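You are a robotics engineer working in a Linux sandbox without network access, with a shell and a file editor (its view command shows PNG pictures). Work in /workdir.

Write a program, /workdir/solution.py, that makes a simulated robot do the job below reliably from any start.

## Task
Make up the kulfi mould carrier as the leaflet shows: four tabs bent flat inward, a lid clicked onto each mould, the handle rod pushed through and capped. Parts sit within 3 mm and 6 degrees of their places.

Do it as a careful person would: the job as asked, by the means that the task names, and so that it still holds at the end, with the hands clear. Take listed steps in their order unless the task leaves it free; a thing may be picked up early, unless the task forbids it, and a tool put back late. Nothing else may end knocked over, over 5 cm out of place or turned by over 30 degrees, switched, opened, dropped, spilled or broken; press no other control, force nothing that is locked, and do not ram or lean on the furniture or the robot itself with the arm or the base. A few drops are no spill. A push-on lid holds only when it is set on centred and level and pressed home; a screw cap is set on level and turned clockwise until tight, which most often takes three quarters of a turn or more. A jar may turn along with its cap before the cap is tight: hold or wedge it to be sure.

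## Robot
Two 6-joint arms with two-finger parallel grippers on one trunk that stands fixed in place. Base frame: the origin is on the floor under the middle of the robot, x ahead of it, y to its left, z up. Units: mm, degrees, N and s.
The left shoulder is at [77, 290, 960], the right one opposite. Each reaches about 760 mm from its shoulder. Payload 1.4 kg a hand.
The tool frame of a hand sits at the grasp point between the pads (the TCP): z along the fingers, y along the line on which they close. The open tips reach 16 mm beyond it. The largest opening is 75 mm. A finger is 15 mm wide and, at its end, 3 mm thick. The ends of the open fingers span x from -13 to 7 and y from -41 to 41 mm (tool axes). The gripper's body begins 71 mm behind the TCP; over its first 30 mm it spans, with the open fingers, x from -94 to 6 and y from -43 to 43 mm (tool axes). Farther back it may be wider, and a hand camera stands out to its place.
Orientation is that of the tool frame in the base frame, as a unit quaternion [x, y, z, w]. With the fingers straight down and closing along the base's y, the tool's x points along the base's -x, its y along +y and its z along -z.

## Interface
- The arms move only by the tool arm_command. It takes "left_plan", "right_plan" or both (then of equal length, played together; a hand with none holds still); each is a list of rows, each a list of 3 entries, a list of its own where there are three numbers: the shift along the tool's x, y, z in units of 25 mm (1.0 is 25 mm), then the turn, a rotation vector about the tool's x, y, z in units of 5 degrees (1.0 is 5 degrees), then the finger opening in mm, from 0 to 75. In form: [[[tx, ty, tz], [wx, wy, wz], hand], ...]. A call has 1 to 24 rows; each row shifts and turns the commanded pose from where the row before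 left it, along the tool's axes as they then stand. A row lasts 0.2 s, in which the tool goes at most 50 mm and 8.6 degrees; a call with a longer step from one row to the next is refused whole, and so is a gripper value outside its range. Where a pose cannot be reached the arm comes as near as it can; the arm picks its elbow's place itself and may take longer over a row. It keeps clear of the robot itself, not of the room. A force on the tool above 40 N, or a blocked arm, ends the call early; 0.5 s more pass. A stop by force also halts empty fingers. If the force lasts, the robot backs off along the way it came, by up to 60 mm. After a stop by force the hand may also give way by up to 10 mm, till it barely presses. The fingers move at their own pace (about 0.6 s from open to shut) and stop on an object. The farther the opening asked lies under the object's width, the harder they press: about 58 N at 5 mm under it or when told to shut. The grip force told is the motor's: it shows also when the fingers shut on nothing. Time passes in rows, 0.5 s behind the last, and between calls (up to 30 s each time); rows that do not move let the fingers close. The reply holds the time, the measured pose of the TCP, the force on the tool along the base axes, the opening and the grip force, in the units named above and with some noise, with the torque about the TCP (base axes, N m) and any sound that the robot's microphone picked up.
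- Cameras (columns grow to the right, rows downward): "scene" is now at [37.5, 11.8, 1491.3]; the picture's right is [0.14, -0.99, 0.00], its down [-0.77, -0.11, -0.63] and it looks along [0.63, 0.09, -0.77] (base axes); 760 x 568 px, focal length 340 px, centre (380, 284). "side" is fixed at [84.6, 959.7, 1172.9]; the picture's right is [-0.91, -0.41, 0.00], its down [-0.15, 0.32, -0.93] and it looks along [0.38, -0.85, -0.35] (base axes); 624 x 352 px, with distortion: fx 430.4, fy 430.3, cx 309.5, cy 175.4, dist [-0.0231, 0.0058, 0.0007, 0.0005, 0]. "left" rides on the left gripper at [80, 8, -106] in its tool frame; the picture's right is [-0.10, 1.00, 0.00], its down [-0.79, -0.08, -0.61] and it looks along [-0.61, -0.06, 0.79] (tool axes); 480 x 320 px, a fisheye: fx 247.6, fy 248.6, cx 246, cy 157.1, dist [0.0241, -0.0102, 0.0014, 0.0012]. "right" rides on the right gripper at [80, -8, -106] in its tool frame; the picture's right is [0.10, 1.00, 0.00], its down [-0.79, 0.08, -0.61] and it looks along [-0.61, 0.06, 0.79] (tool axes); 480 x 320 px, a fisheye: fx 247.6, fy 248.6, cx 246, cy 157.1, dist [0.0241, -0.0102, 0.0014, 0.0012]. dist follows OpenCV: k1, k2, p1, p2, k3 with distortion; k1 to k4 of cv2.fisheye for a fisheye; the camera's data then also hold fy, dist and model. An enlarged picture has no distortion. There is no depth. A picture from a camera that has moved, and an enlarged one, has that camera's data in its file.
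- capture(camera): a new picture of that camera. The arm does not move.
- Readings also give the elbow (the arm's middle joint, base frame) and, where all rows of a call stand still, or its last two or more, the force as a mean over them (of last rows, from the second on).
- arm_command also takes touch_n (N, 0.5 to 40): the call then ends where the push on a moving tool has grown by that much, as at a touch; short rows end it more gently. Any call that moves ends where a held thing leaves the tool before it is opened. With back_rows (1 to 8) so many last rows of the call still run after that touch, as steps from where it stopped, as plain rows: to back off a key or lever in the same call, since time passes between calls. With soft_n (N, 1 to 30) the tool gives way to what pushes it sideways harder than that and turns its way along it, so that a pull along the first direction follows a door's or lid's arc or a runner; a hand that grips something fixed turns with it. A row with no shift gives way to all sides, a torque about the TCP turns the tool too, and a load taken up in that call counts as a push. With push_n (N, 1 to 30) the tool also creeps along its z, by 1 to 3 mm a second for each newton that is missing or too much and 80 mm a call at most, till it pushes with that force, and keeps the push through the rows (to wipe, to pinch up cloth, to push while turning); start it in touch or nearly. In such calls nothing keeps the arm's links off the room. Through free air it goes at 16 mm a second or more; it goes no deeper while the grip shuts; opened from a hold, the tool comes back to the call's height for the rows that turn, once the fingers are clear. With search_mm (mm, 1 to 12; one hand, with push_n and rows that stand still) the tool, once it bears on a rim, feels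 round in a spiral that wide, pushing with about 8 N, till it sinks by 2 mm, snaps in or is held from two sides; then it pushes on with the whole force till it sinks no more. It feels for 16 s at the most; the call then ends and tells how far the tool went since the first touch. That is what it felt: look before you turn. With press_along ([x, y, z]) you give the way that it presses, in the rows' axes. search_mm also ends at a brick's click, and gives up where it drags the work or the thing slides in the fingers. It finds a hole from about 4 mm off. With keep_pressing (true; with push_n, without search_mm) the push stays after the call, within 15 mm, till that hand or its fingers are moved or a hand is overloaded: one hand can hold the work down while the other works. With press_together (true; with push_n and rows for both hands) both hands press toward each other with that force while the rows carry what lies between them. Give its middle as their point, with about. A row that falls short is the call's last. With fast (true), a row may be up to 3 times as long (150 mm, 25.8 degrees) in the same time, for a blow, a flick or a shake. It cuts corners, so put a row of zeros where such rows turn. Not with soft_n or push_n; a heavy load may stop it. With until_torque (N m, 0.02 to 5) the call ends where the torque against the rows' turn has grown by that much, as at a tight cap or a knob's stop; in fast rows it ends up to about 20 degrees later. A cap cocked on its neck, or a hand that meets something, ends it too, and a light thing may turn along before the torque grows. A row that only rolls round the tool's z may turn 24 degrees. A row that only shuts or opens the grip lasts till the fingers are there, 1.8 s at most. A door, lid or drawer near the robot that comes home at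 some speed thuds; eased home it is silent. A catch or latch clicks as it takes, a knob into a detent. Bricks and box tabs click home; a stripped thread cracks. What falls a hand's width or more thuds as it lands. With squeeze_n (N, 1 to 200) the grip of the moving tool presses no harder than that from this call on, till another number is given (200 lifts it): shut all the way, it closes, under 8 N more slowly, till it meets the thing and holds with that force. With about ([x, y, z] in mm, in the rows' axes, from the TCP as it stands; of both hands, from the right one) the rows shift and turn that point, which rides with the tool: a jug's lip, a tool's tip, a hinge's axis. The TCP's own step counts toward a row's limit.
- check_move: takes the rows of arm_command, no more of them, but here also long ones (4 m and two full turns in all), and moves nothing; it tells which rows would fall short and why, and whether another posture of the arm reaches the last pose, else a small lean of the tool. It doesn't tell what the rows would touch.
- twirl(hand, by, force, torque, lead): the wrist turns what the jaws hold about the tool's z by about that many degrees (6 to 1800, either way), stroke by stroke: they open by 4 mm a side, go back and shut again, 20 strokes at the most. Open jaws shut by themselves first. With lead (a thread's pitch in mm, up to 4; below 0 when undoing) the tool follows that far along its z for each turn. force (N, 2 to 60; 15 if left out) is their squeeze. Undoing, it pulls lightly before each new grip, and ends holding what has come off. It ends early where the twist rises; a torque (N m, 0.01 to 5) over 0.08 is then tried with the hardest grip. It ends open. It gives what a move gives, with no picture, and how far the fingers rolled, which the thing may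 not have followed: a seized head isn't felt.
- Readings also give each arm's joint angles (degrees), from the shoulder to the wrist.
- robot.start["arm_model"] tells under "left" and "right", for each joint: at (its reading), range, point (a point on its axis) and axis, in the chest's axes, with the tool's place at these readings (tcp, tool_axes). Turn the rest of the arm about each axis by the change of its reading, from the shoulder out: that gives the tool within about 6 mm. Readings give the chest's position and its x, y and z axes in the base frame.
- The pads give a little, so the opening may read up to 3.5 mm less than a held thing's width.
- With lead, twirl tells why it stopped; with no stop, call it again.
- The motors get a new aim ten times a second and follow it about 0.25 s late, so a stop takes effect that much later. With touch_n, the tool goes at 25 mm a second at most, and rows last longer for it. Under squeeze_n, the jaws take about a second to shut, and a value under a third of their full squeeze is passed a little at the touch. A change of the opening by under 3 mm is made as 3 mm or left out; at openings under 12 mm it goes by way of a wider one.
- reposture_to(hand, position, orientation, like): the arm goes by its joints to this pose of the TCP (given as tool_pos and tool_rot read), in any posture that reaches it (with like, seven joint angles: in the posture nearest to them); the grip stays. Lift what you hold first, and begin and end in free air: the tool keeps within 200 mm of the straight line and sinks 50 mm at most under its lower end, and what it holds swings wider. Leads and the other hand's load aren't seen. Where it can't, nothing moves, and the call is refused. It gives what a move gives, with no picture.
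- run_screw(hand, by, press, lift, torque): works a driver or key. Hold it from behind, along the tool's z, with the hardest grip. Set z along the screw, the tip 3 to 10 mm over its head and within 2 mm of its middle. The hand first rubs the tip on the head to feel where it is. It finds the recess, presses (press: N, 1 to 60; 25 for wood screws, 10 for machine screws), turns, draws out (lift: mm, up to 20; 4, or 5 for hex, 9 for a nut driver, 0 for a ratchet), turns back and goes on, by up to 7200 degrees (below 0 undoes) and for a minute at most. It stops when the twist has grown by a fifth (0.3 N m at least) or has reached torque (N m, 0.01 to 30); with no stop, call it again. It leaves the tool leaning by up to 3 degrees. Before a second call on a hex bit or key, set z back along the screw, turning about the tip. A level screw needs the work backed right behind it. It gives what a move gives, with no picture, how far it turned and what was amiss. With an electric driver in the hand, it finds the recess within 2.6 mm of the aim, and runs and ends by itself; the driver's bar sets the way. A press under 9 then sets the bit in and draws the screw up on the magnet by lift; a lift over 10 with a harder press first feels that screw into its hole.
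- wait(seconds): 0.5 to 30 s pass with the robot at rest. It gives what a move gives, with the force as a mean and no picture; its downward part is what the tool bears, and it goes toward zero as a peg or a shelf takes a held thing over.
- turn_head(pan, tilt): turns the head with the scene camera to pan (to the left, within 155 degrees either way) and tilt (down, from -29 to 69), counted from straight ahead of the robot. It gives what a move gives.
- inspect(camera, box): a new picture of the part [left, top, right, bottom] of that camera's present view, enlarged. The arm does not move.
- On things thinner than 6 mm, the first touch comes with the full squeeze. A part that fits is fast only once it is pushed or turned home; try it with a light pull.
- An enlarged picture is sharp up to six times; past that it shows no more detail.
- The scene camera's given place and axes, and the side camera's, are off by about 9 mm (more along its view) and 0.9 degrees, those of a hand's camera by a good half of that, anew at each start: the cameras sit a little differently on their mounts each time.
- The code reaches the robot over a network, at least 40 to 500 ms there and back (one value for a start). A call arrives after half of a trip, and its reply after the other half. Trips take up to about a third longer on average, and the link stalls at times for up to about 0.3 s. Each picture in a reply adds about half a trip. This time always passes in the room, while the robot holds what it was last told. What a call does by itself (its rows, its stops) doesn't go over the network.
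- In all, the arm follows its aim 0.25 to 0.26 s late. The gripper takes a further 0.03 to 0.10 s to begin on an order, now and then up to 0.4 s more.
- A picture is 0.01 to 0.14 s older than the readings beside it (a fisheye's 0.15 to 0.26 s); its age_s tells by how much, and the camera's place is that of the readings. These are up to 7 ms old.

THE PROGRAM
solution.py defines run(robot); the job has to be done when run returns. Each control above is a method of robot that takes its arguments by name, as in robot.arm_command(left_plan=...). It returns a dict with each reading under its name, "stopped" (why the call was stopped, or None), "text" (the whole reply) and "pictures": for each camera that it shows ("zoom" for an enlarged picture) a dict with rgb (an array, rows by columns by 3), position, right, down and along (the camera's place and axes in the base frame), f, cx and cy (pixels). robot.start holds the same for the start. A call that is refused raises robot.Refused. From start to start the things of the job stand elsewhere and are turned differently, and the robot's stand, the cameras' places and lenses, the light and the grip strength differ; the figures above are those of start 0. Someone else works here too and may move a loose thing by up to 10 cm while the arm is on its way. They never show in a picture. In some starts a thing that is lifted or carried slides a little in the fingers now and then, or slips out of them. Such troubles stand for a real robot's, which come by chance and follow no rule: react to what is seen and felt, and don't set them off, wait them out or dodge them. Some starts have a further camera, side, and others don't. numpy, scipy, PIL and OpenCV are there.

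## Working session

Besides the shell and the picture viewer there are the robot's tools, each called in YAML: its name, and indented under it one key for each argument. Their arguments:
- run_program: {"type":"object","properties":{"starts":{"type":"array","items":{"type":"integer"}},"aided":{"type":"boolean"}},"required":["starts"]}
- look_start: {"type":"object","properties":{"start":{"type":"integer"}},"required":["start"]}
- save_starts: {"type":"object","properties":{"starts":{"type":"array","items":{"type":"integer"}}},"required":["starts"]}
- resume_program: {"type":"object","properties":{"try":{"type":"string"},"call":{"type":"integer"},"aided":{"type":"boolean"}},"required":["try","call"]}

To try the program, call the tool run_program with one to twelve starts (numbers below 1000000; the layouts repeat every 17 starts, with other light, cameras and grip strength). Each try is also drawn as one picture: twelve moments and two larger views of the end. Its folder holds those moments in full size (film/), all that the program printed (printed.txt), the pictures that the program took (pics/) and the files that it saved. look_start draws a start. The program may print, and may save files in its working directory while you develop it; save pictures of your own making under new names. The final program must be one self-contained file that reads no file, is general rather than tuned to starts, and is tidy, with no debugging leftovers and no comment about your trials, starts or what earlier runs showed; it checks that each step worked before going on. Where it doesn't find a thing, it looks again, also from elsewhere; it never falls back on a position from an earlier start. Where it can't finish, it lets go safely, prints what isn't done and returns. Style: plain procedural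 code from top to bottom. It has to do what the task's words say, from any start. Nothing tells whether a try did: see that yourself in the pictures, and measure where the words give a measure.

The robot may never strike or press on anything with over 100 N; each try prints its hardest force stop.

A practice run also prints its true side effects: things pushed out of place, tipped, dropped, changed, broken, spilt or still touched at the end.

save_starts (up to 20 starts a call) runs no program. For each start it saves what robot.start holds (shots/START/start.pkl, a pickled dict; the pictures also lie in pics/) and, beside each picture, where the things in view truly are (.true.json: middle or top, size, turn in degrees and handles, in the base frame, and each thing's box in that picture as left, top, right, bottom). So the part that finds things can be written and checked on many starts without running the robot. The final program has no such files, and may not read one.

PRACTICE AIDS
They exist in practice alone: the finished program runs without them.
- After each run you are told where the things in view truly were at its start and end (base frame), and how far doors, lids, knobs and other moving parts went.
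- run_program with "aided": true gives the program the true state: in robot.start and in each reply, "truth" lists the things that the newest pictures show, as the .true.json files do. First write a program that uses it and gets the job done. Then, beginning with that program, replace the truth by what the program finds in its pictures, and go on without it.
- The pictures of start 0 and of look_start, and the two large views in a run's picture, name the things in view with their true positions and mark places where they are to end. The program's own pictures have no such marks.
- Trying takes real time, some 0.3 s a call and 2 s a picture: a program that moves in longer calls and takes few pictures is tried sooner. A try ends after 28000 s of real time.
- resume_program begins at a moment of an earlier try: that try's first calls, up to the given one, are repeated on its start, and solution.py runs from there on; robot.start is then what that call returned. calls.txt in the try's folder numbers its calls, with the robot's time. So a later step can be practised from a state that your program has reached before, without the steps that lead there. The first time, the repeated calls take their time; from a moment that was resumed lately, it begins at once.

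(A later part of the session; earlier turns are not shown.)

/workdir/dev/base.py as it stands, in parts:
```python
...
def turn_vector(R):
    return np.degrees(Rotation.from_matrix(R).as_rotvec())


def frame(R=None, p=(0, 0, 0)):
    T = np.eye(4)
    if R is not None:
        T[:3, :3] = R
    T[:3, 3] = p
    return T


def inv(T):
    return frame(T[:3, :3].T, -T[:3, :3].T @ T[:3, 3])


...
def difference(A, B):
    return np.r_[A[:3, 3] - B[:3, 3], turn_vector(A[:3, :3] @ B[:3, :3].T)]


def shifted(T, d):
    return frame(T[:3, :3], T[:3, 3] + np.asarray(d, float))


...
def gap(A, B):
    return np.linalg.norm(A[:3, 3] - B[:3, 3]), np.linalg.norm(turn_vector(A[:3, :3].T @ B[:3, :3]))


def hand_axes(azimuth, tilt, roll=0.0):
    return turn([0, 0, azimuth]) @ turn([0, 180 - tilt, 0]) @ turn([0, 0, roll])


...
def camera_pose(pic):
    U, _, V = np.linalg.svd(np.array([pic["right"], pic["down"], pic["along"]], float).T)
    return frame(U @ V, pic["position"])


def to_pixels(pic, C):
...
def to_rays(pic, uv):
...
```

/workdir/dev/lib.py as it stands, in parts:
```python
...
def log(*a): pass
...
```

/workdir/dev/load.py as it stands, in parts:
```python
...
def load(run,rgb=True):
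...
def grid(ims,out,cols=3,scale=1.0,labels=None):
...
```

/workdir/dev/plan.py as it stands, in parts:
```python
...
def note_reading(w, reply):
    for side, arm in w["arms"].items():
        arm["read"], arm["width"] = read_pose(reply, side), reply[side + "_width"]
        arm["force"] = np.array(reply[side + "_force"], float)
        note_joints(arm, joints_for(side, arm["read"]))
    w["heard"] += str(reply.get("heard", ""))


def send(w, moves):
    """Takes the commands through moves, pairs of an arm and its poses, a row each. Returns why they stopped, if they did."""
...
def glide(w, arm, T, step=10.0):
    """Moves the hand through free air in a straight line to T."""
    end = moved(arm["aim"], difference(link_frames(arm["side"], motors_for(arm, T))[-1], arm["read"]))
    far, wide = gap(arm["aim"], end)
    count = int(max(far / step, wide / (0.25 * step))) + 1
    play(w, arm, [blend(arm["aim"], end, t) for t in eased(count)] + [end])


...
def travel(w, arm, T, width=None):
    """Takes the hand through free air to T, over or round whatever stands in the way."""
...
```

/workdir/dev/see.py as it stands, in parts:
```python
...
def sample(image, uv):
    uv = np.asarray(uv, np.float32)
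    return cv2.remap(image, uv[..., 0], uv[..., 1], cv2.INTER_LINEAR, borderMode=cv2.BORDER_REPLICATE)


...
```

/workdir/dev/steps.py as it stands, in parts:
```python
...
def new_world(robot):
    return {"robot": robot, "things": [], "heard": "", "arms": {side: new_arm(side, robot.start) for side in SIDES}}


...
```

```bash
cd /workdir/dev; sed -n 381,741p job.py
```

```text
# ---------------------------------------------------------------- what sits on the carrier

MOULD_SEATS = [frame(None, (x, y, 2 - DECK)) for x, y in HOLES]
LID_SEATS = [frame(None, (x, y, 79 - DECK)) for x, y in HOLES]


def rod_seat(w):
    """Where the rod ends up in the plate's frame, with its head to the left."""
    s = np.sign(one(w, "plate")["pose"][1, 0])
    return frame(turn([0, 0, 90 + 90 * s]) @ turn([0, 90, 0]), (s * (EAR + 1), 0, EYE))


def cap_seat(w):
    return rod_seat(w) @ frame(None, (0, 0, 2 * EAR + 3))


def seated(w, kind, seat):
    return next((t for t in all_of(w, kind) if "seat" in t and gap(t["seat"], seat)[0] < 22), None)


def seen_at(w, view, kind, seat):
    """The seat, near the given one, at which a picture from the head shows a part of a kind, or None."""
    plate, known, level = one(w, "plate"), seated(w, kind, seat), kind in ("rod", "cap")
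    thing = {"kind": kind, "pose": plate["pose"] @ seat}
    blockers = [t for t in w["things"] if "seat" in t and t is not known] + [plate] + in_the_way(w)
    spread, reaches = ([0.3, 1.5, 6, 0.5, 0.1, 0.1], (8, 6, 4, 3, 2, 1)) if level else ([2, 2, 0.1, 0.01, 0.01, 0.01], (4, 3, 2, 1.5, 1))
    adjust([view], w["head"], STILL, [(thing, spread)], blockers, reaches)
    off = apply(inv(plate["pose"] @ seat), thing["pose"][:3, 3])
    shown = thing["match"] > 0.62 and np.hypot(*off[:2]) < 4.5 and (kind == "rod" or has_its_colour([view], w["head"], thing, blockers))
    log("seat", kind, shown, "%.2f/%d" % (thing["match"], thing["seen"]), off)
    return seat @ frame(None, off) if shown else None


def review(w):
    """Checks from the head which parts sit on the carrier. Returns the kinds of those that were wrongly thought to."""
    park_both(w)
    view, gone = find_carrier(w), []
    places = [("rod", rod_seat(w)), ("cap", cap_seat(w))] + [("lid", s) for s in LID_SEATS] + [("mould", s) for s in MOULD_SEATS]
    for kind, seat in places:
        known = seated(w, kind, seat)
        covered = kind == "mould" and seated(w, "lid", shifted(seat, 77 * UP))
        if (known or missing(w, kind) > 0) and not covered:
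            shown = seen_at(w, view, kind, seat)
            if shown is not None:
                attach(w, known or {"kind": kind, "fast": kind in ("mould", "rod")}, shown)
            elif known:
                drop(w, known)
                gone.append(kind)
    return gone


def confirm(w):
    for kind in review(w):
        raise Trouble("a %s is not on the carrier" % kind)


# ---------------------------------------------------------------- moulds and lids

def next_carry(w, kind, seats):
    """A plan to bring a loose thing of a kind to the one of seats that is farthest from the right arm."""
    plate, right = one(w, "plate"), w["arms"]["right"]
    if not loose(w, kind):
        raise Trouble("a %s is missing" % kind)
    seat = max(seats, key=lambda s: reach_of(right, plate["pose"] @ s))
    goal, under = plate["pose"] @ seat, [seated(w, "mould", shifted(seat, -77 * UP))]
    for _ in range(4):
        plan = best_plan(plan_carry(w, arm, t, [goal], under) for t in loose(w, kind) for arm in w["arms"].values())
        if plan["merit"] > -4:
            return plan

        def suits(P):
            arms = [arm for arm in w["arms"].values() if reach_of(arm, P) < 600]
            return any(plan_carry(w, arm, {"kind": kind, "pose": P}, [goal], under)["merit"] > max(plan["merit"] + 2, -4) for arm in arms)

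        if not clear_away(w, loose(w, kind)[:3], suits):
            if plan["merit"] > POOR:
                return plan
            break
    raise Trouble("no way to bring a %s to the carrier" % kind)


def set_mould(w, plan):
    arm, mould, plate = plan["arm"], plan["thing"], one(w, "plate")
    seat = inv(plate["pose"]) @ plan["goal"]
    take(w, plan)
    travel(w, arm, shifted(hand_for(arm, plate["pose"] @ seat), 70 * UP))
    for _ in range(4):
        look_at_carrier(w, arm)
        T = hand_for(arm, plate["pose"] @ seat)
        if enter(w, arm, T, (56, 50, 44, 36)):
            break
        log("mould caught", difference(hand_pose(arm), T))
        bear(w, arm, [wound_up(arm, shifted(T, 70 * UP))])
    else:
        raise Trouble("a mould does not go into its hole")
    glide(w, arm, shifted(T, 18 * UP), 6.0)
    glide(w, arm, shifted(T, -1 * UP), 5.0)
    log("mould down", difference(hand_pose(arm), T))
    let_go(w, arm, plate["pose"] @ seat)
    attach(w, mould, seat)


def empty_seats(w, kind, seats):
    return [s for s in seats if not seated(w, kind, s)]


def set_moulds(w):
    while empty_seats(w, "mould", MOULD_SEATS):
        set_mould(w, next_carry(w, "mould", empty_seats(w, "mould", MOULD_SEATS)))
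        if not empty_seats(w, "mould", MOULD_SEATS):
            confirm(w)


def press_lid(w, plan):
    arm, lid, plate = plan["arm"], plan["thing"], one(w, "plate")
    seat = inv(plate["pose"]) @ plan["goal"]
    mould = seated(w, "mould", shifted(seat, -77 * UP))
    take(w, plan)
    travel(w, arm, shifted(hand_for(arm, plate["pose"] @ seat), 35 * UP))
    w["heard"] = ""
    for _ in range(4):
        look_at_carrier(w, arm)
        T, middle = hand_for(arm, plate["pose"] @ seat), apply(plate["pose"] @ seat, (0, 0, 6))
        mouth = shifted(T, 0.8 * (mould["pose"][:3, 3] - middle) * [1, 1, 0])
        enter(w, arm, mouth, (15, 10, 6))
        if bear_in(w, arm, mouth, middle, UP, 4):
            break
        bear(w, arm, [wound_up(arm, shifted(T, 28 * UP))])
    else:
        raise Trouble("a lid does not go onto its mould")
    lid["fast"] = any(pulse(w, [(arm, T, -force * UP, middle)]) for force in (21, 25))
    log("lid pressed", lid["fast"], difference(hand_pose(arm), T))
    let_go(w, arm, plate["pose"] @ seat)
    attach(w, lid, seat)


def press_lids(w):
    while empty_seats(w, "lid", LID_SEATS):
        press_lid(w, next_carry(w, "lid", empty_seats(w, "lid", LID_SEATS)))
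        if not empty_seats(w, "lid", LID_SEATS):
            confirm(w)
    for lid in all_of(w, "lid"):
        if not lid["fast"] and not lid.get("poked"):
            lid["fast"] = any(poke(w, apply(lid["pose"], (0, 0, LID_HEIGHT)), [lid], 12, force) for force in (28, 34))
            lid["poked"] = True


# ---------------------------------------------------------------- the rod and its cap

def watch(w, arm, points):
    """Brings a hand's camera to where it sees points from low down, and leaves the head its view of them."""
    field, best = obstacles(w, arm), (POOR, None)
    for azimuth, distance, tilt in [(a, d, t) for a in (45, 35, 55, 25, 65) for d in (250, 290, 330) for t in (70, 60)]:
        R = hand_axes(azimuth, tilt)
        T = frame(R, np.mean(points, 0) - R @ (arm["mount"][:3, 3] + distance * unit((-0.3, 0, 0.95))))
        score = merit(arm, field, [T], hand_skin(arm["width"]), best[0] + 0.5)
        if score > best[0] and not any(hidden(points, w["head"][:3, 3], b, 15).any() for b in arm_body(dict(arm, q=joints_to(arm, T)))):
            best = (score, T)
    if best[1] is None:
        raise Trouble("no place to watch the rod from")
    travel(w, arm, best[1])


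def front_end(arm, eye):
    """The end of the carried rod or cap that goes in first, as a thing of its own."""
    load = carried_thing(arm)
    if load["kind"] == "cap":
        return {"kind": "cap", "pose": load["pose"]}
    pose = load["pose"] @ frame(None, (0, 0, SHAFT))
    M = silhouette([(4, -44), (4, -30), (4, -16), (4, -1.6), (2.5, 0)], apply(inv(pose), eye), 24, PLAIN)
    M = M[(M[:, 2] > -2) | (abs(M[:, 5]) > 0.9)]
    shading = M[M[:, 2] < -4] * [0.5, 0.5, 1, 1, 1, 1, 1, 1, 1]
    return {"kind": "tip", "pose": pose, "outline": np.vstack([M, shading]), "middle": (0, 0, -20)}


def camera_on_plate(view, camera, plate, blockers):
    """The camera, shifted so that the plate is where the picture shows it. None if it does not show."""
    seen = dict(plate)
    slide(view, camera, seen, 6 * camera[:3, :2].T, blockers)
    adjust([view], camera, STILL, [(seen, [2, 2, 2, 0.01, 0.01, 0.01])], blockers + [seen], [3, 2, 1.5, 1, 0.7])
    log("on plate %.2f/%d" % (seen["match"], seen["seen"]), (seen["pose"] - plate["pose"])[:3, 3])
    return shifted(camera, (plate["pose"] - seen["pose"])[:3, 3]) if seen["match"] > 0.5 and seen["seen"] > 10 else None


def end_shift(w, arm, views, far):
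    """How far from its supposed place the views, (picture, camera), show the load's front end."""
    plate, axes = one(w, "plate"), carried_thing(arm)["pose"][:3, :3]
    blockers = [t for t in w["things"] if "seat" in t] + [part for a in w["arms"].values() for part in arm_body(a)]
    views = [(view, camera_on_plate(view, camera, plate, blockers + [arm["load"]])) for view, camera in views]
    views = [(view, camera, front_end(arm, camera[:3, 3])) for view, camera in views if camera is not None]
    change, support = np.zeros(3), np.zeros(1)
    for spans, step in ((np.array([far, far, 6]), 1.2), (np.array([1.5, 1.5, 1.5]), 0.25)) if views else ():
        shifts = change + np.stack(np.meshgrid(*[np.arange(-s, s + 0.1, step) for s in spans]), -1).reshape(-1, 3) @ axes.T
        support = np.array([scan(view, camera, end, shifts, step, blockers + [plate]) for view, camera, end in views])
        best = (support.sum(0) - 0.004 * np.linalg.norm(shifts, axis=1)).argmax()
        change, support = shifts[best], support[:, best]
        log("end", change, support)
    if support.max() < 0.25:
        raise Trouble("the %s is not to be seen at the ear" % arm["load"]["kind"])
    return change


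def sight_load(w, arm, watcher, target, far):
    """Corrects how the load is held from two pictures of its front end next to target. Returns the size of the change."""
    camera = hand_camera(watcher)
    eye, end = apply(one(w, "plate")["pose"], target), apply(hand_pose(arm), working_point(arm))
    points = np.array([p + (25 + far / 2) * d for p in (eye, end) for d in np.vstack([np.eye(3), -np.eye(3)])])
    close = hand_zoom(w, watcher, pixel_box(watcher["lens"], camera, points, 40))
    change = end_shift(w, arm, [(close, camera), (head_zoom(w, points), w["head"])], far)
    pose = carried_thing(arm)["pose"]
    if arm["load"]["kind"] == "rod":
        pose = swung(pose, pose[:3, 3], np.degrees(np.cross(pose[:3, 2], change) / SHAFT))
    arm["hold"] = inv(hand_pose(arm)) @ shifted(pose, end + change - apply(pose, apply(inv(arm["hold"]), working_point(arm))))
    return np.linalg.norm(change)


def steer_rod(w, arm, T, pivot, across, step):
    """Takes the rod's tip to where it is with the hand at T, by sliding the rod through pivot and turning it there."""
    for attempt in range(6):
        axis, way = carried_thing(arm)["pose"][:3, 2], way_to(arm, T)
        if np.linalg.norm(np.cross(axis, way)) < across * (1 + attempt / 5) and abs(way @ axis) < 2.5:
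            return
        swing = np.degrees(np.cross(axis, way)) / np.linalg.norm(apply(T, working_point(arm)) - pivot)
        glide(w, arm, shifted(swung(hand_pose(arm), pivot, swing * (0.8 if attempt else 1)), (way @ axis) * axis), step)


def slide_rod(w, arm, far, step):
    glide(w, arm, shifted(hand_pose(arm), far * carried_thing(arm)["pose"][:3, 2]), step)


def thread_eye(w, arm, watcher, seat, depth):
    """Takes the rod's tip through the eye that lies depth mm along the seated rod. A miss shows by the carrier giving way."""
    plate, target = one(w, "plate"), apply(seat, (0, 0, depth))

    def line_up():
        return hand_for(arm, plate["pose"] @ seat @ frame(None, (0, 0, depth - SHAFT))), -(plate["pose"] @ seat)[:3, 2]

    def stop_short(short, across):
        T, back = line_up()
        if depth:
            steer_rod(w, arm, shifted(T, short * back), (plate["pose"] @ seat)[:3, 3], across, 6.0)
        else:
            arrive(w, arm, shifted(T, short * back), across, 1 + across, 6.0, back)

    find_carrier(w)
    for _ in range(8):
        for far in (12 if depth else 30, 12, 12):
            stop_short(25, 2.0)
            if sight_load(w, arm, watcher, target, far) < 4:
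                break
        stop_short(4.5, 0.9)
        log("before eye", way_to(arm, line_up()[0]), arm["force"])
        slide_rod(w, arm, short_of(arm, *line_up()) + 11, 2.5)
        find_carrier(w)
        if short_of(arm, *line_up()) < -4:
            sight_load(w, arm, watcher, target, 3)
        log("eye", way_to(arm, line_up()[0]), arm["force"])
        if short_of(arm, *line_up()) < -2.5:
            return
        slide_rod(w, arm, short_of(arm, *line_up()) - 22, 5.0)
        find_carrier(w)
    raise Trouble("the rod does not go through an eye")


def push_rod(w):
    arm, watcher, plate, rod = w["arms"]["left"], w["arms"]["right"], one(w, "plate"), one(w, "rod")
    if rod is None:
        raise Trouble("the rod is missing")
    if "seat" in rod:
        return
    goal = plate["pose"] @ rod_seat(w)
    plan = plan_carry(w, arm, rod, [goal], [], -goal[:3, 2])
    if plan["merit"] <= POOR:
        raise Trouble("no way to take the rod")
    log("rod", "%.1f" % plan["merit"], (plan["pose"] @ plan["grasp"])[:3, 2], (plan["goal"] @ plan["grasp"])[:3, 2])
    seat = inv(plate["pose"]) @ plan["goal"]

    def along(short):
        return hand_for(arm, plate["pose"] @ seat @ frame(None, (0, 0, -short)))

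    take(w, plan)
    travel(w, arm, along(SHAFT + 37))
    look(w, arm)
    watch(w, watcher, apply(plate["pose"] @ seat, [(0, 0, 0), (0, 0, -40)]))
    thread_eye(w, arm, watcher, seat, 0)
    watch(w, watcher, apply(plate["pose"] @ seat, [(0, 0, 2 * EAR), (0, 0, 2 * EAR - 40)]))
    for short in (195, 155, 115):
        glide(w, arm, along(short), 8.0)
        log("along", way_to(arm, along(short)), arm["force"])
    steer_rod(w, arm, along(75), (plate["pose"] @ seat)[:3, 3], 3.0, 8.0)
    thread_eye(w, arm, watcher, seat, 2 * EAR)
    seat = seat @ frame(None, (0, 0, -short_of(arm, along(0), -goal[:3, 2])))
    let_go(w, arm, plate["pose"] @ seat)
    attach(w, rod, seat)


def back_rod(w, arm):
    """Pushes the rod home with the backs of the shut fingers, and leaves them there. Returns that pose in the plate's frame."""
    plate, rod = one(w, "plate"), one(w, "rod")
    goal, G = plate["pose"] @ rod_seat(w), shifted(grasps("rod")[0][0][0], (5, 0, -16))
    score, pose = best_spin(arm, obstacles(w, arm, [rod]), [goal], G, range(-24, 25, 8), 0, (0, 25), POOR, -goal[:3, 2])
    if score <= POOR:
        raise Trouble("no way to hold the rod")
    G = inv(plate["pose"]) @ pose @ G
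    travel(w, arm, shifted(plate["pose"] @ G, 45 * UP - 22 * goal[:3, 2]), 0)
    look_at_carrier(w, arm)
    arrive(w, arm, shifted(plate["pose"] @ G, -20 * goal[:3, 2]), 1.5, 2.5)
    bear(w, arm, [wound_up(arm, plate["pose"] @ G, 1.0 * goal[:3, 2])], 3)
    log("backed", difference(hand_pose(arm), plate["pose"] @ G))
    attach(w, rod, rod_seat(w))
    return G


def press_cap(w):
    arm, other, plate, cap = w["arms"]["right"], w["arms"]["left"], one(w, "plate"), one(w, "cap")
    if cap is None:
        raise Trouble("the cap is missing")
    if "seat" in cap:
        return
    goal = plate["pose"] @ cap_seat(w)

    def plan_from(pose):
        return plan_carry(dict(w, things=[t for t in w["things"] if t is not cap]), arm, dict(cap, pose=pose), [goal], [], goal[:3, 2])

    for _ in range(3):
        if plan_from(cap["pose"])["merit"] < -2:
            clear_away(w, [cap], lambda P: reach_of(arm, P) < 520 and plan_from(P)["merit"] > -2)
    plan = dict(plan_from(cap["pose"]), thing=cap)
    if plan["merit"] <= POOR:
        raise Trouble("no way to bring the cap to the rod")
    log("cap", "%.1f" % plan["merit"], (plan["pose"] @ plan["grasp"])[:3, 2], (plan["goal"] @ plan["grasp"])[:3, 2], joints_to(arm, plan["goal"] @ plan["grasp"]))
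    seat, back = inv(plate["pose"]) @ plan["goal"], goal[:3, 2]
    take(w, plan)
    travel(w, arm, shifted(hand_for(arm, plate["pose"] @ seat), 45 * back))
    behind = back_rod(w, other)
    w["heard"] = ""
    for attempt in range(4):
        arrive(w, arm, shifted(hand_for(arm, plate["pose"] @ seat), 26 * back), 1.5, 3.0, 8.0, back)
        sight_load(w, arm, arm, apply(rod_seat(w), (0, 0, 2 * EAR)), 5)
        T, back = hand_for(arm, plate["pose"] @ seat), (plate["pose"] @ seat)[:3, 2]
        middle = apply(plate["pose"] @ seat, (0, 0, 8))
        enter(w, arm, T, (19, 13, 8), back)
        if bear_in(w, arm, T, middle, back, 7):
            break
        bear(w, arm, [wound_up(arm, shifted(T, 24 * back))])
    else:
        raise Trouble("the cap does not go onto the rod")
    head = apply(plate["pose"] @ rod_seat(w), (0, 0, -16))
    for force in (12, 18, 24, 30):
        snapped = pulse(w, [(arm, T, -force * back, middle), (other, plate["pose"] @ behind, force * back, head)])
        log("cap pressed", force, snapped, way_to(arm, T), difference(hand_pose(other), plate["pose"] @ behind))
        if snapped:
            break
    bear(w, other, [wound_up(other, shifted(hand_pose(other), -20 * back))])
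    if not snapped:
        raise Trouble("the cap does not click onto the rod")
    let_go(w, arm, plate["pose"] @ seat, back)
    attach(w, cap, seat)
    cap["fast"] = True
    confirm(w)
```

```bash
cd /workdir/dev; cat main.py devrun.py logw.py replay.py build.sh brief.sh seg.sh
```

```text
# ---------------------------------------------------------------- when something has gone amiss

def back_out(w, arm):
    """Takes a hand back the way it came, to where it last stood in free air."""
    if arm["load"] and not still_held(arm):
        arm["load"] = None
    if not arm["load"] and arm["grip"] < 16 and arm["width"] > 0.5:
        grip(w, arm, arm["width"] + 8)
    if arm["hover"] is not None and gap(arm["hover"], hand_pose(arm))[0] > 8:
        glide(w, arm, arm["hover"], 8.0)


def shows(views, camera, thing, blockers):
    """Whether the pictures show a thing at or near its place; it is moved to fit."""
    seen = dict(thing)
    adjust(views, camera, STILL, [(seen, np.minimum(SPREADS.get(thing["kind"], STANDING), 4))], blockers, [5, 4, 3, 2, 1.5, 1.5])
    if seen["match"] > 0.6:
        thing["pose"] = seen["pose"]
    return seen["match"] > 0.6 or seen["seen"] < 10


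def all_found(w):
    return all(missing(w, kind) <= 0 for kind in COUNTS)


def search_by_hand(w):
    """Looks for missing parts with the hands' cameras, from above each stretch of the table."""
    for side, y, roll in (("left", 160, 70), ("left", 330, 0), ("left", 470, 0), ("right", -10, -70), ("right", -190, 0)):
        arm = w["arms"][side]
        T = frame(hand_axes(np.degrees(np.arctan2(y - 300 * SIDES[side], 380)), 8, roll), (440, y, 985))
        if not all_found(w) and hand_room(arm, solids_of(w["things"]), T, hand_skin(75)) > 15:
            park(w, other_arm(w, arm))
            travel(w, arm, T, 75)
            view = look(w, arm)
            add_found(w, [view], hand_camera(arm), (WORK_AREA[0], (y - 220, y + 220)), [hand_body(arm)])
    park_both(w)


def find_pan_and_plate(w, views):
    for kind in ("pan", "plate"):
        known = one(w, kind)
        if not (known and shows(views, w["head"], known, w["things"] + in_the_way(w))):
            drop(w, known)
            w["things"] += [t for t in [find_large(views, w["head"], kind, WORK_AREA, w["things"] + in_the_way(w))] if t]


def survey_again(w):
    """Brings all that is known of the table up to date."""
    park_both(w)
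    views, arms = head_tiles(w), in_the_way(w)
    if carrier_built(w):
        review(w)
        for cover in all_of(w, "cover"):
            others = [t for t in w["things"] if t is not cover]
            cover.update(find_large(views, w["head"], "stand", around(cover["pose"], 110), others + arms) or {})
    else:
        find_pan_and_plate(w, views)
    for thing in loose(w, "mould", "lid", "cap", "rod"):
        if not shows(views, w["head"], thing, w["things"] + arms):
            drop(w, thing)
    add_found(w, views, w["head"], WORK_AREA, arms)
    settle_in_block(w)
    log("surveyed", {k: missing(w, k) for k in COUNTS if missing(w, k)})
    search_by_hand(w)


def free_hands(w):
    """Backs both hands out of the work, sets down what they hold and takes them clear."""
    note_reading(w, w["robot"].wait(seconds=1))
    for arm in w["arms"].values():
        back_out(w, arm)
    for arm in w["arms"].values():
        if arm["load"]:
            park(w, other_arm(w, arm))
            set_down(w, arm, arm["load"]["home"])
    park_both(w)


# ---------------------------------------------------------------- the job

def get_ready(w):
    if "front" not in w:
        first_survey(w)
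        log("first", {k: missing(w, k) for k in COUNTS if missing(w, k)})
    for arm in w["arms"].values():
        if not arm["calibrated"]:
            calibrate(w, arm)
            park(w, arm)
    for kind in ("pan", "plate"):
        if missing(w, kind):
            raise Trouble("the %s is not to be seen" % kind)


def take_stock(w):
    """Looks over the table once the plate has uncovered its stand."""
    if "stock" not in w:
        survey_again(w)
        w["stock"] = True


def left_to_do(w):
    def count(kind):
        return sum("seat" in t and t.get("fast", kind in ("pan", "mould", "rod")) for t in all_of(w, kind))

    steps = [("plate over the tabs", "pan", 1), ("tabs bent flat", "tab", 4), ("moulds in the holes", "mould", 6),
             ("lids clicked on", "lid", 6), ("rod through the eyes", "rod", 1), ("cap clicked on", "cap", 1)]
    return ["%s (%d of %d)" % (name, count(kind), wanted) for name, kind, wanted in steps if count(kind) < wanted]


def run(robot):
    w = new_world(robot)
    for attempt in range(16):
        try:
            if attempt:
                free_hands(w)
            if attempt and "front" in w:
                survey_again(w)
            for step in (get_ready, place_pan, fit_plate, bend_tabs, take_stock, set_moulds, press_lids, push_rod, press_cap):
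                step(w)
            break
        except Exception as trouble:
            log("TROUBLE", trouble, _where(trouble))
            print("Taking stock, because %s." % trouble)
    for _ in range(3):
        try:
            free_hands(w)
            break
        except Exception as trouble:
            print("The hands are not clear yet, because %s." % trouble)
    print("Not done: %s." % "; ".join(left_to_do(w)) if left_to_do(w) else "The carrier is made up.")


import glob as _glob, time as _time, traceback as _tb
np.set_printoptions(precision=2, suppress=True, linewidth=170)
_W = {}
FROM = "*"


def log(*a):
    with open("notes.txt", "a") as f:
        print("[%d]" % _W["w"]["robot"].n, *a, file=f)


def checkpoint(w, name):
    r = w["robot"].wait(seconds=0.5)
    note_reading(w, r)
    key = "%.2f_%.1f_%.1f" % (r["time"], r["left_tool_pos"][0], r["right_tool_pos"][0])
    _pickle.dump({k: v for k, v in w.items() if k != "robot"}, open("ck_%s_%s.pkl" % (name, key), "wb"))
    log("CHECKPOINT", name, key)


def _where(e):
    return [f.name for f in _tb.extract_tb(e.__traceback__)][1:] if isinstance(e, Trouble) else "".join(_tb.format_exception(e))


_new_world = new_world


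def new_world(robot):
    robot = Logged(robot)
    r = robot.start
    if r["time"] < 1:
        w = _new_world(robot)
    else:
        files = sorted(_glob.glob("/workdir/runs/%s/ck_*.pkl" % FROM), key=lambda f: abs(float(f.split("_")[-3]) - r["time"]))
        w = _pickle.load(open(files[0], "rb"))
        _note_reading(w, r)
        for side, arm in w["arms"].items():
            arm.setdefault("calibrated", True)
        for t in all_of(w, "tab"):
            t.setdefault("rounds", 0), t.setdefault("fast", False)
        w["robot"] = robot
    _W["w"] = w
    return w


_place_hand = place_hand


def place_hand(arm, views, things, focus=()):
    before = [f["pose"] for f, _ in focus]
    errors = arm["errors"].copy()
    out = _place_hand(arm, views, things, focus)
    d = difference(hand_pose(arm), modelled_hand(arm, errors))
    log("look", arm["side"][0], "%.2f/%d" % out, d, *["| %s %.2f/%d %s" % (f["kind"], f["match"], f["seen"], difference(f["pose"], b)) for (f, _), b in zip(focus, before)])
    with open("looks.pkl", "ab") as f:
        _pickle.dump((_W["w"]["robot"].n, dict(arm), [dict(t) for t in things], [dict(t) for t, _ in focus]), f)
    return out


def snap(w, points, arm=None):
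    return head_zoom(w, points)


_fit_load = fit_load


def fit_load(arm, views):
    before = arm["hold"]
    out = _fit_load(arm, views)
    log("load", arm["load"]["kind"], "%.2f" % out, difference(inv(before) @ arm["hold"], np.eye(4)))
    return out


_head_look = head_look


def head_look(w, focus, *a, **k):
    for arm in w["arms"].values():
        if arm["load"]:
            carried_thing(arm)
    before = [f["pose"] for f, _ in focus]
    out = _head_look(w, focus, *a, **k)
    log("head", *["| %s %.2f/%d %s" % (f["kind"], f["match"], f["seen"], difference(f["pose"], b)) for (f, _), b in zip(focus, before)])
    with open("heads.pkl", "ab") as f:
        _pickle.dump((_W["w"]["robot"].n, w["head"], [dict(t) for t in w["things"]], [dict(t) for t, _ in focus]), f)
    return out


_note_reading = note_reading


def note_reading(w, reply):
    _note_reading(w, reply)
    for row in reply["text"].split("\n"):
        k = row.split(":")[0]
        if not (k.startswith(("left_", "right_", "chest", "head pan", "time", "stops so far")) or "allow a turn" in k):
            log("TEXT", row[:200])


_take = take


def take(w, plan):
    G = plan["pose"] @ plan["grasp"]
    log("TAKE", plan["arm"]["side"], plan["thing"]["kind"], plan["pose"][:3, 3].round(), "tilt %.0f merit %.1f" % (np.degrees(np.arccos(-G[2, 2])), plan["merit"]),
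        "" if plan["goal"] is None else plan["goal"][:3, 3].round())
    _take(w, plan)


def _stepper(step):
    def wrapped(w):
        n = w["robot"].n
        step(w)
        if w["robot"].n > n:
            checkpoint(w, step.__name__.replace("_", ""))
    return wrapped


get_ready, place_pan, fit_plate, survey_again, set_moulds, press_lids, push_rod = map(_stepper, (get_ready, place_pan, fit_plate, survey_again, set_moulds, press_lids, push_rod))
_run = run


def run(robot):
    t0 = _time.time()
    _run(robot)
    log("real", _time.time() - t0, left_to_do(_W["w"]))
import pickle as _pickle


class Logged:
    def __init__(self, robot):
        self.robot, self.start, self.Refused, self.n = robot, robot.start, robot.Refused, 0
        self.file = open("log.pkl", "wb")
        self.note("start", {}, robot.start)

    def note(self, name, args, r):
        lean = dict(r)
        lean["pictures"] = {c: {k: v for k, v in p.items() if k != "rgb"} for c, p in r.get("pictures", {}).items()}
        _pickle.dump((self.n, name, args, lean), self.file)
        self.file.flush()

    def __getattr__(self, name):
        def call(**args):
            self.n += 1
            r = getattr(self.robot, name)(**args)
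            self.note(name, args, r)
            return r
        return call
"""Replays recorded replies into the code of that run, from a checkpoint. g = the code's globals."""
import sys; sys.path.insert(0,'/workdir/dev')
import glob,re
from load import *
class Done(BaseException): pass
class Fake:
    def __init__(s,L,n,end): s.L,s.n,s.end,s.start=L,n,end,L[0][3]
    def __getattr__(s,name):
        def call(**a):
            s.n+=1
            if s.n>s.end or s.n>=len(s.L): raise Done()
            assert s.L[s.n][1]==name,(s.n,name,s.L[s.n][1])
            return s.L[s.n][3]
        return call
def setup(run,ck,end=9999,code=None):
    g={'log':lambda *a:None};exec(open(code or '/workdir/dev/old/%s.py'%run[:3]).read(),g)
    m=[m for m in re.finditer(r'\[(\d+)\] CHECKPOINT (\w+) (\S+)',open(f'/workdir/runs/{run}/notes.txt').read()) if m[2]==ck or m[1]==str(ck)][0]
    w=pickle.load(open(f'/workdir/runs/{run}/ck_{m[2]}_{m[3]}.pkl','rb'));w['robot']=Fake(load(run),int(m[1]),end)
    return g,w
#!/bin/bash
cd /workdir/dev
cat base.py shape.py see.py survey.py arm.py plan.py steps.py job.py main.py logw.py devrun.py ${1:-exp.py} > ../solution.py
python -c "import ast;ast.parse(open('/workdir/solution.py').read())"
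#!/bin/bash
# usage: brief.sh run [extra-regex]
grep -E "TAKE|TROUBLE|TEXT|CHECKPOINT|DONE|surveyed|first|stand|real|caught|Error${2:+|$2}" /workdir/runs/$1/notes.txt | grep -v "heard: snap" | sed 's/CHECKPOINT/CK/; s/  */ /g' | cut -c1-170
#!/bin/bash
# usage: seg.sh run from to
awk -F'[][]' -v a=$2 -v b=$3 '$2>=a && $2<=b' /workdir/runs/$1/notes.txt | sed 's/  */ /g; s/\[ /[/g; s/ \]/]/g' | cut -c1-${4:-170}
```

```bash
cd /workdir; ls runs | tail -20; grep -h "TEXT" runs/028_*/notes.txt | sed 's/^\[[0-9]*\] //' | sed 's/[0-9.]\+/N/g' | sort | uniq -c | sort -rn | head -30
```

```text
024_start0
025_start0
026_start1
026_start2
027_start21
027_start23
027_start30
027_start33
028_start20
028_start22
028_start24
028_start25
028_start26
028_start27
028_start28
028_start29
028_start31
028_start32
028_start47
028_start50
     76 TEXT heard: snap
      7 TEXT right hand out of reach, approached as far as the arm can: row N (row N: joint N at its end (N is at the shoulder); short by N mm and N degrees)
      4 TEXT stopped in row N (left hand): the force on the tool passed its limit at N N (the readings are from after the stop); the commanded pose is now the measured one
      4 TEXT right hand out of reach, approached as far as the arm can: row N (row N: the arm would meet the robot's body; short by N mm and N degrees)
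      2 TEXT stopped in row N (right hand): the arm was blocked; the commanded pose is now the measured one
      1 TEXT the left forearm leant on something, up to N N
      1 TEXT heard: thud, thud, thud, thud
```

```bash
cd /workdir; grep -n "out of reach\|meet the robot" runs/028_*/notes.txt | cut -c1-330; cat dev/load.py dev/rows.py dev/edit.py
```

```text
runs/028_start20/notes.txt:171:[491] TEXT right hand out of reach, approached as far as the arm can: row 7 (row 7: the arm would meet the robot's body; short by 13.0 mm and 2.0 degrees)
runs/028_start20/notes.txt:174:[495] TEXT right hand out of reach, approached as far as the arm can: row 24 (row 24: joint 4 at its end (1 is at the shoulder); short by 9.0 mm and 2.0 degrees)
runs/028_start20/notes.txt:175:[496] TEXT right hand out of reach, approached as far as the arm can: row 2 (row 2: joint 4 at its end (1 is at the shoulder); short by 26.0 mm and 4.0 degrees)
runs/028_start20/notes.txt:190:[515] TEXT right hand out of reach, approached as far as the arm can: row 7 (row 7: the arm would meet the robot's body; short by 26.0 mm and 3.0 degrees)
runs/028_start20/notes.txt:195:[523] TEXT right hand out of reach, approached as far as the arm can: row 7 (row 7: joint 4 at its end (1 is at the shoulder); short by 21.0 mm and 4.0 degrees)
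runs/028_start20/notes.txt:202:[542] TEXT right hand out of reach, approached as far as the arm can: row 7 (row 7: joint 4 at its end (1 is at the shoulder); short by 7.0 mm and 2.0 degrees)
runs/028_start20/notes.txt:203:[543] TEXT right hand out of reach, approached as far as the arm can: row 1 (row 1: joint 4 at its end (1 is at the shoulder); short by 5.0 mm and 1.0 degrees)
runs/028_start20/notes.txt:207:[554] TEXT right hand out of reach, approached as far as the arm can: row 17 (row 17: joint 4 at its end (1 is at the shoulder); short by 8.0 mm and 2.0 degrees)
runs/028_start20/notes.txt:208:[555] TEXT right hand out of reach, approached as far as the arm can: row 1 (row 1: joint 4 at its end (1 is at the shoulder); short by 8.0 mm and 2.0 degrees)
runs/028_start22/notes.txt:165:[524] TEXT right hand out of reach, approached as far as the arm can: row 9 (row 9: the arm would meet the robot's body; short by 6.0 mm and 1.0 degrees)
runs/028_start26/notes.txt:169:[551] TEXT right hand out of reach, approached as far as the arm can: row 8 (row 8: the arm would meet the robot's body; short by 8.0 mm and 1.0 degrees)
import pickle,glob,os,numpy as np
from PIL import Image
np.set_printoptions(precision=2,suppress=True,linewidth=170)
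def load(run,rgb=True):
    if not os.path.isdir(run): run='/workdir/runs/'+run
    L=[]
    with open(run+'/log.pkl','rb') as f:
        while True:
            try: L.append(pickle.load(f))
            except EOFError: break
    files=sorted(glob.glob(run+'/pics/*.png'),key=lambda f:int(os.path.basename(f).split('_')[0]))
    start=[f for f in files if os.path.basename(f).startswith('000_')]
    files=[f for f in files if f not in start]
    k=0
    for n,name,args,r in L:
        for c,p in r.get('pictures',{}).items():
            if name=='start':
                f=run+f'/pics/000_{c}.png'
                if not os.path.exists(f): continue
            else:
                if k>=len(files): continue
                f=files[k];k+=1
            p['file']=f
            if rgb: p['rgb']=np.array(Image.open(f).convert('RGB'))
    return L
def pics(L,cam=None,kind=None):
    out=[]
    for n,name,args,r in L:
        if name in('capture','inspect') and (cam is None or args['camera']==cam) and (kind is None or name==kind):
            p=list(r['pictures'].values())[0]; p['n']=n; p['cam']=args['camera']; out.append(p)
    return out
def grid(ims,out,cols=3,scale=1.0,labels=None):
    import cv2
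    ims=[cv2.resize(np.ascontiguousarray(i),None,fx=scale,fy=scale,interpolation=cv2.INTER_AREA) if scale!=1 else i.copy() for i in ims]
    h=max(i.shape[0] for i in ims);w=max(i.shape[1] for i in ims)
    M=np.zeros((h*((len(ims)+cols-1)//cols),w*cols,3),np.uint8)
    for k,i in enumerate(ims):
        if i.ndim==2: i=np.dstack([i]*3)
        i=np.ascontiguousarray(i)
        if labels: cv2.putText(i,str(labels[k]),(4,14),0,0.45,(255,255,0),1)
        M[k//cols*h:k//cols*h+i.shape[0],k%cols*w:k%cols*w+i.shape[1]]=i
    Image.fromarray(M).save(out)
from lib import *
L=load(sys.argv[1],False);side=sys.argv[2]
for x in L[int(sys.argv[3]):int(sys.argv[4])+1]:
    if x[1]=='arm_command' and side+'_plan' in x[2]:
        pl=x[2][side+'_plan'];R=read_pose(x[3],side)[:3,:3]
        print(x[0],len(pl),(R@np.sum([r[0] for r in pl],0)*25).round(1),x[3][side+'_tool_pos'],x[3][side+'_force'],x[3][side+'_width'],read_joints(x[3],side) if len(sys.argv)>5 else '')
    else: print(x[0],x[1])
def sub(f,old,new,n=1):
    s=open(f).read(); assert s.count(old)>=1,(f,old); assert n==0 or s.count(old)==n,(f,old,s.count(old)); open(f,'w').write(s.replace(old,new))
def swap(f,start,end,new):
    s=open(f).read();a=s.index(start);b=s.index(end,a+1) if end else len(s);open(f,'w').write(s[:a]+new+s[b:])
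```

```bash
cd /workdir/dev; cat t47.py t48.py; ./seg.sh 028_start22 555 610 150 | grep -E "end|eye|on plate|TROUBLE"
```

```text
from replay import *
import copy
for run in sys.argv[1:]:
    g,w=setup(run,'presslids');out=[];es=g['end_shift']
    def hook(w,arm,views,far):
        g['carried_thing'](arm)
        rec={'n':w['robot'].n,'w':copy.deepcopy({k:v for k,v in w.items() if k not in('robot','wide')}),'side':arm['side'],'far':far,
             'views':[({k:v for k,v in view.items() if isinstance(k,str) and k!='soft'},c) for view,c in views]}
        rec['change']=es(w,arm,views,far);out.append(rec);return rec['change']
    g['end_shift']=hook
    try:
        g['push_rod'](w);g["note_reading"](w,w["robot"].wait());g['press_cap'](w)
    except (Done,Exception) as e: print(run,repr(e)[:80])
    pickle.dump(out,open(f'/tmp/sight_{run}.pkl','wb'));print(run,[r['n'] for r in out])
from lib import *
np.set_printoptions(precision=2,suppress=True,linewidth=170)
ims=[]
for spec in sys.argv[2:]:
    s,ns=spec.split(':');R=pickle.load(open(f'/tmp/sight_028_start{s}.pkl','rb'))
    for r in R:
        if str(r['n']) not in ns.split(','): continue
        w=r['w'];arm=w['arms'][r['side']];plate=one(w,'plate')
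        bl=[t for t in w['things'] if 'seat' in t]+[hand_body(a) for a in w['arms'].values()]
        v,c=r['views'][0];v=make_view(v);c=camera_on_plate(v,c,plate,bl+[arm['load']])
        e=front_end(arm,c[:3,3]);e['pose']=shifted(e['pose'],r['change']);e['outline']=e['outline'][np.hypot(*e['outline'][:,:2].T)>2.3]
        img=cv2.resize(v['rgb'],None,fx=2,fy=2,interpolation=cv2.INTER_CUBIC)
        for t,col in ((plate,(0,255,0)),(e,(255,0,0))):
            M=visible_outline(t,c[:3,3],[plate]);uv,n,g,ok=project(v,c,M,None)
            for u in (uv[ok]+0.5)*2-0.5: cv2.circle(img,tuple(int(round(x)) for x in u),2,col,-1)
        u=(to_pixels(v,apply(inv(c),e['pose'][:3,3]))*2).astype(int);y0=int(np.clip(u[1]-150,0,660));x0=int(np.clip(u[0]-330,0,360))
        ims.append(img[y0:y0+300,x0:x0+600])
grid(ims,'a.png',int(sys.argv[1]))
[555] on plate 0.90/30 [-0.66 0.25 0.9]
[555] on plate 0.88/66 [0.4 0.33 -1.08]
[555] end [0.99 2.42 -1.34] [0.46 0.66]
[555] end [0.05 1.41 -0.96] [0.58 0.69]
[556] before eye [0.56 -6.15 0.37] [1.8 0.6 -0.2]
[560] on plate 0.92/25 [-1.02 -0.13 1.18]
[560] on plate 0.87/60 [0.05 0.26 -0.64]
[560] end [1.7 0.05 -0.84] [0.28 0.62]
[560] end [1.56 0.04 -0.07] [0.49 0.65]
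[560] eye [-0.96 9.52 1.99] [1.8 1.8 -1.1]
[569] on plate 1.00/29 [-3.59 -2.55 0.99]
[569] on plate 0.72/109 [0.56 0.75 -0.]
[569] end [3.7 -2.17 -0.56] [0.38 0.62]
[569] end [3.04 -2.71 -0.19] [0.48 0.71]
[573] on plate 1.00/29 [-3.44 -2.26 0.92]
[573] on plate 0.69/106 [0.52 0.89 0.04]
[573] end [1.25 -1.14 -0.17] [0.26 0.71]
[573] end [0.96 -1.15 -0.38] [0.38 0.75]
[575] before eye [-0.56 -5.2 0.76] [-2.2 -0.7 -1.4]
[579] on plate 0.93/27 [-2.6 -1.74 1.09]
[579] on plate 0.91/105 [0.29 -0.02 -0.52]
[579] end [0.57 2.43 0.53] [0.28 0.62]
[579] end [2.05 3.99 0.82] [0.38 0.68]
[579] eye [-3.78 0.62 0.54] [-1.7 2.7 -2.3]
[585] on plate 1.00/29 [-2.69 -1.56 0.86]
[585] on plate 0.91/116 [0.21 0.14 -0.36]
[585] end [-1.3 -1.25 -1.03] [0.33 0.67]
[585] end [-1.03 -0.99 -0.82] [0.43 0.73]
[588] before eye [0.69 -3.81 0.12] [1.6 -0.6 -0.4]
[590] eye [-1.26 2.46 0.8] [0.7 2.3 -0.9]
[595] on plate 0.97/29 [-3.12 -1.89 1.06]
[595] on plate 0.91/116 [0.3 -0.05 -0.51]
[595] end [-1.34 -0.04 -1.04] [0.33 0.68]
[595] end [-2.02 -0.06 -0.45] [0.48 0.73]
[597] before eye [-0.53 -4.64 0.62] [-2.2 0.9 -2.]
[599] eye [0.02 2.75 0.89] [0.9 2.2 -0.8]
```

```bash
cd /workdir/dev; cat > t49.py <<'E'
from lib import *
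# differences between watcher pictures
def warp(a,b):
    h,w=a['rgb'].shape[:2];u,v=np.meshgrid(np.arange(w),np.arange(h))
    C=to_rays(a,np.dstack([u,v]))@camera_pose(a)[:3,:3].T@camera_pose(b)[:3,:3]
    return sample(b['rgb'].astype(np.float32),to_pixels(b,C))
ims=[]
for spec in sys.argv[1:]:
    s,ns=spec.split(':');R={r['n']:r for r in pickle.load(open(f'/tmp/sight_028_start{s}.pkl','rb'))}
    a,b=[R[int(n)]['views'][0][0] for n in ns.split(',')]
    print(a['f'],a['cx'],a['cy'],b['f'],b['cx'],b['cy'],gap(camera_pose(a),camera_pose(b)))
    B=warp(a,b);A=a['rgb'].astype(np.float32)
    D=np.log((cv2.GaussianBlur(A,(0,0),1)+25)/(cv2.GaussianBlur(B,(0,0),1)+25))
    print(np.median(D,(0,1)),np.percentile(abs(D),[50,80]))
    ims+=[a['rgb'],B.astype(np.uint8),np.clip(128+400*D,0,255).astype(np.uint8)]
grid(ims,'a.png',3)
E
python - <<'E'
import pickle
for s in (22,24,28,29,25,26,32,50,31):
    R=pickle.load(open(f'/tmp/sight_028_start{s}.pkl','rb'));print(s,[(r['n'],r['far']) for r in R])
E
python t49.py 22:585,579 24:461,470
```

```text
22 [(549, 30), (552, 12), (555, 12), (560, 3), (569, 12), (573, 12), (579, 3), (585, 12), (595, 12)]
24 [(461, 30), (466, 12), (470, 12), (477, 3), (486, 12), (492, 3)]
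28 [(512, 30), (523, 30), (529, 3), (538, 12), (543, 3), (586, 5)]
29 [(526, 30), (529, 12), (536, 3), (545, 12), (550, 3), (596, 5)]
25 [(524, 30), (527, 12), (533, 3), (543, 12), (549, 3), (591, 5)]
26 [(577, 30), (580, 12), (583, 12), (594, 3), (603, 12), (608, 3), (660, 5)]
32 [(525, 30), (528, 12), (536, 3), (545, 12), (550, 3), (596, 5)]
50 [(502, 30), (509, 3), (519, 12), (525, 3), (567, 5)]
31 [(503, 30), (506, 12), (509, 12), (515, 3), (526, 12), (531, 12), (534, 12), (541, 3), (590, 5)]
1305.9 327.7 692.5 1282.6 390.2 699.3 (np.float64(0.14142135623730148), np.float64(0.005714567703488577))
[-0.11 -0.11 -0.1 ] [0.11 0.12]
1253.2 262.4 699.4 1302.3 269.0 713.4 (np.float64(0.3000000000000232), np.float64(0.03632377121924557))
[-0.07 -0.07 -0.07] [0.07 0.08]
```

View /workdir/dev/a.png

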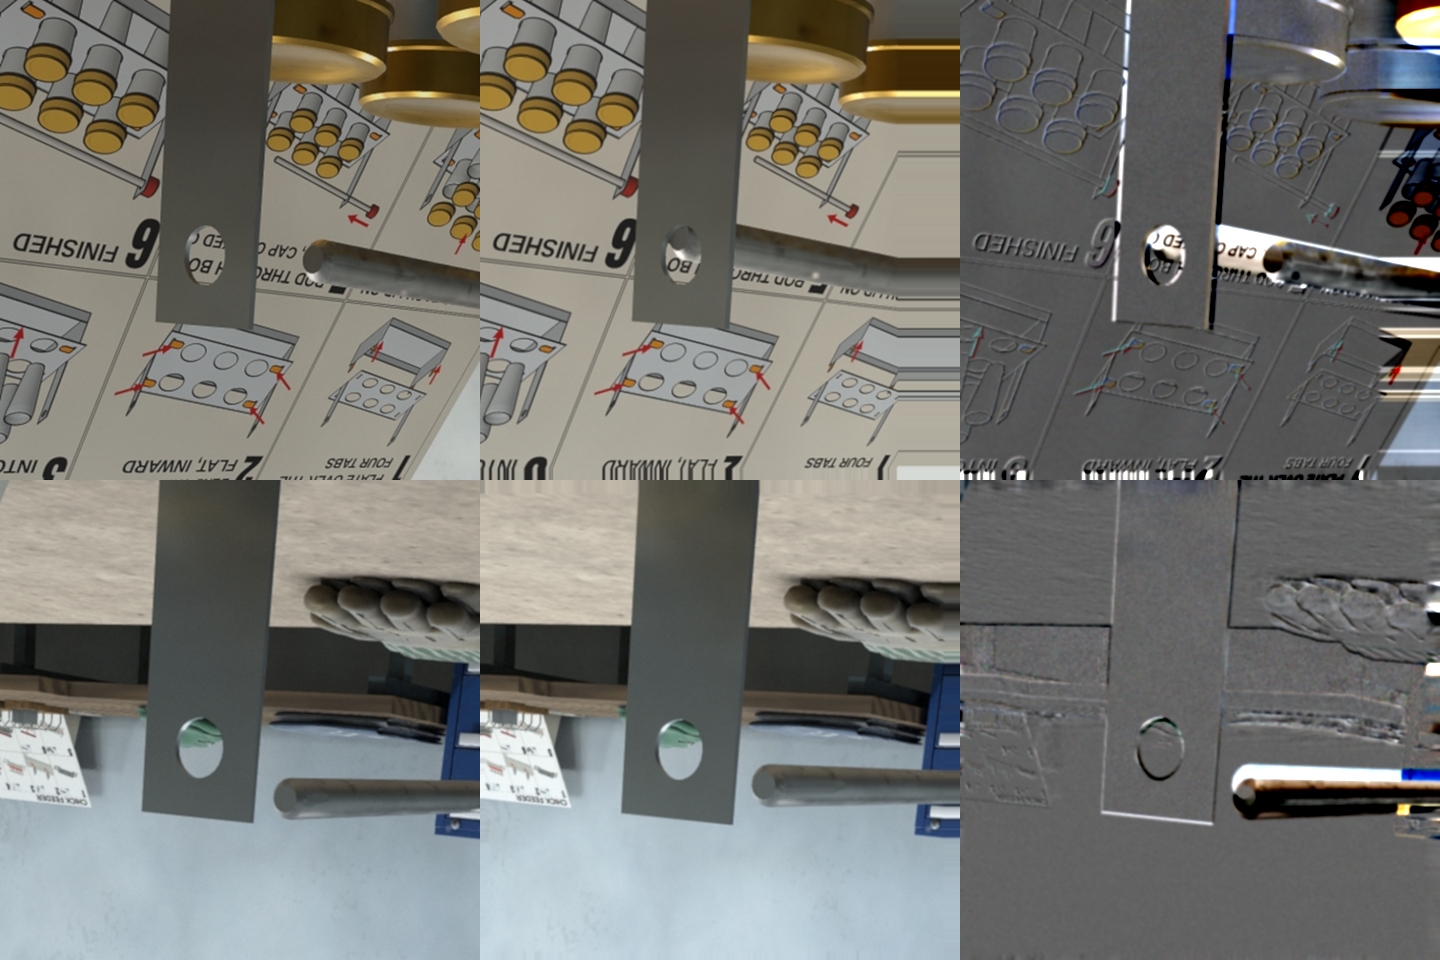

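```bash
cd /workdir/dev
cat > exp5.py <<'E'

def run(robot):
    w = new_world(robot)
    arm = w["arms"]["right"]
    travel(w, arm, frame(hand_axes(40, 45), (370, 60, 960)))
    def rows(poses):
        steps = [inv(a) @ b for a, b in zip([arm["aim"]] + poses, poses)]
        return [[list(D[:3, 3] / 25), list(turn_vector(D[:3, :3]) / 5), 75.0] for D in steps]
    r = w["robot"].check_move(right_plan=rows([shifted(arm["aim"], (-5, 0, 0))]))
    print({k: v for k, v in r.items() if k != "pictures"})
    r = w["robot"].check_move(right_plan=rows([shifted(arm["aim"], (-20 * k, 0, 0)) for k in range(1, 10)]))
    print({k: v for k, v in r.items() if k != "pictures"})
    a = arm["aim"]
    print(difference(arm["aim"], arm["read"]), arm["force"])
    r = w["robot"].reposture_to(hand="right", position=list(arm["read"][:3, 3]), orientation=list(Rotation.from_matrix(arm["read"][:3, :3]).as_quat()), like=list(np.insert(arm["q"], 2, 0)))
    print(r["text"][:1500]); before = arm["read"]; note_reading(w, r); arm["aim"] = before
    print("after reposture", difference(arm["aim"], arm["read"]), arm["force"])
    send(w, [(arm, [shifted(a, (-10 * k, 0, 0)) for k in range(1, 16)] + [shifted(a, (-10 * k, 0, 0)) for k in range(15, 7, -1)])])
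    print("after clip", difference(arm["aim"], arm["read"]), arm["force"])
    before = arm["read"]
    r = w["robot"].reposture_to(hand="right", position=list(arm["read"][:3, 3]), orientation=list(Rotation.from_matrix(arm["read"][:3, :3]).as_quat()), like=list(np.insert(arm["q"], 2, 0)))
    print(r["text"][:200]); note_reading(w, r); arm["aim"] = before
    print("after reposture", difference(arm["aim"], arm["read"]), arm["force"])
    glide(w, arm, a)
    print("after glide", difference(arm["aim"], arm["read"]), difference(a, arm["read"]), arm["force"])
E
./build.sh exp5.py
```

```text
(no output)
```

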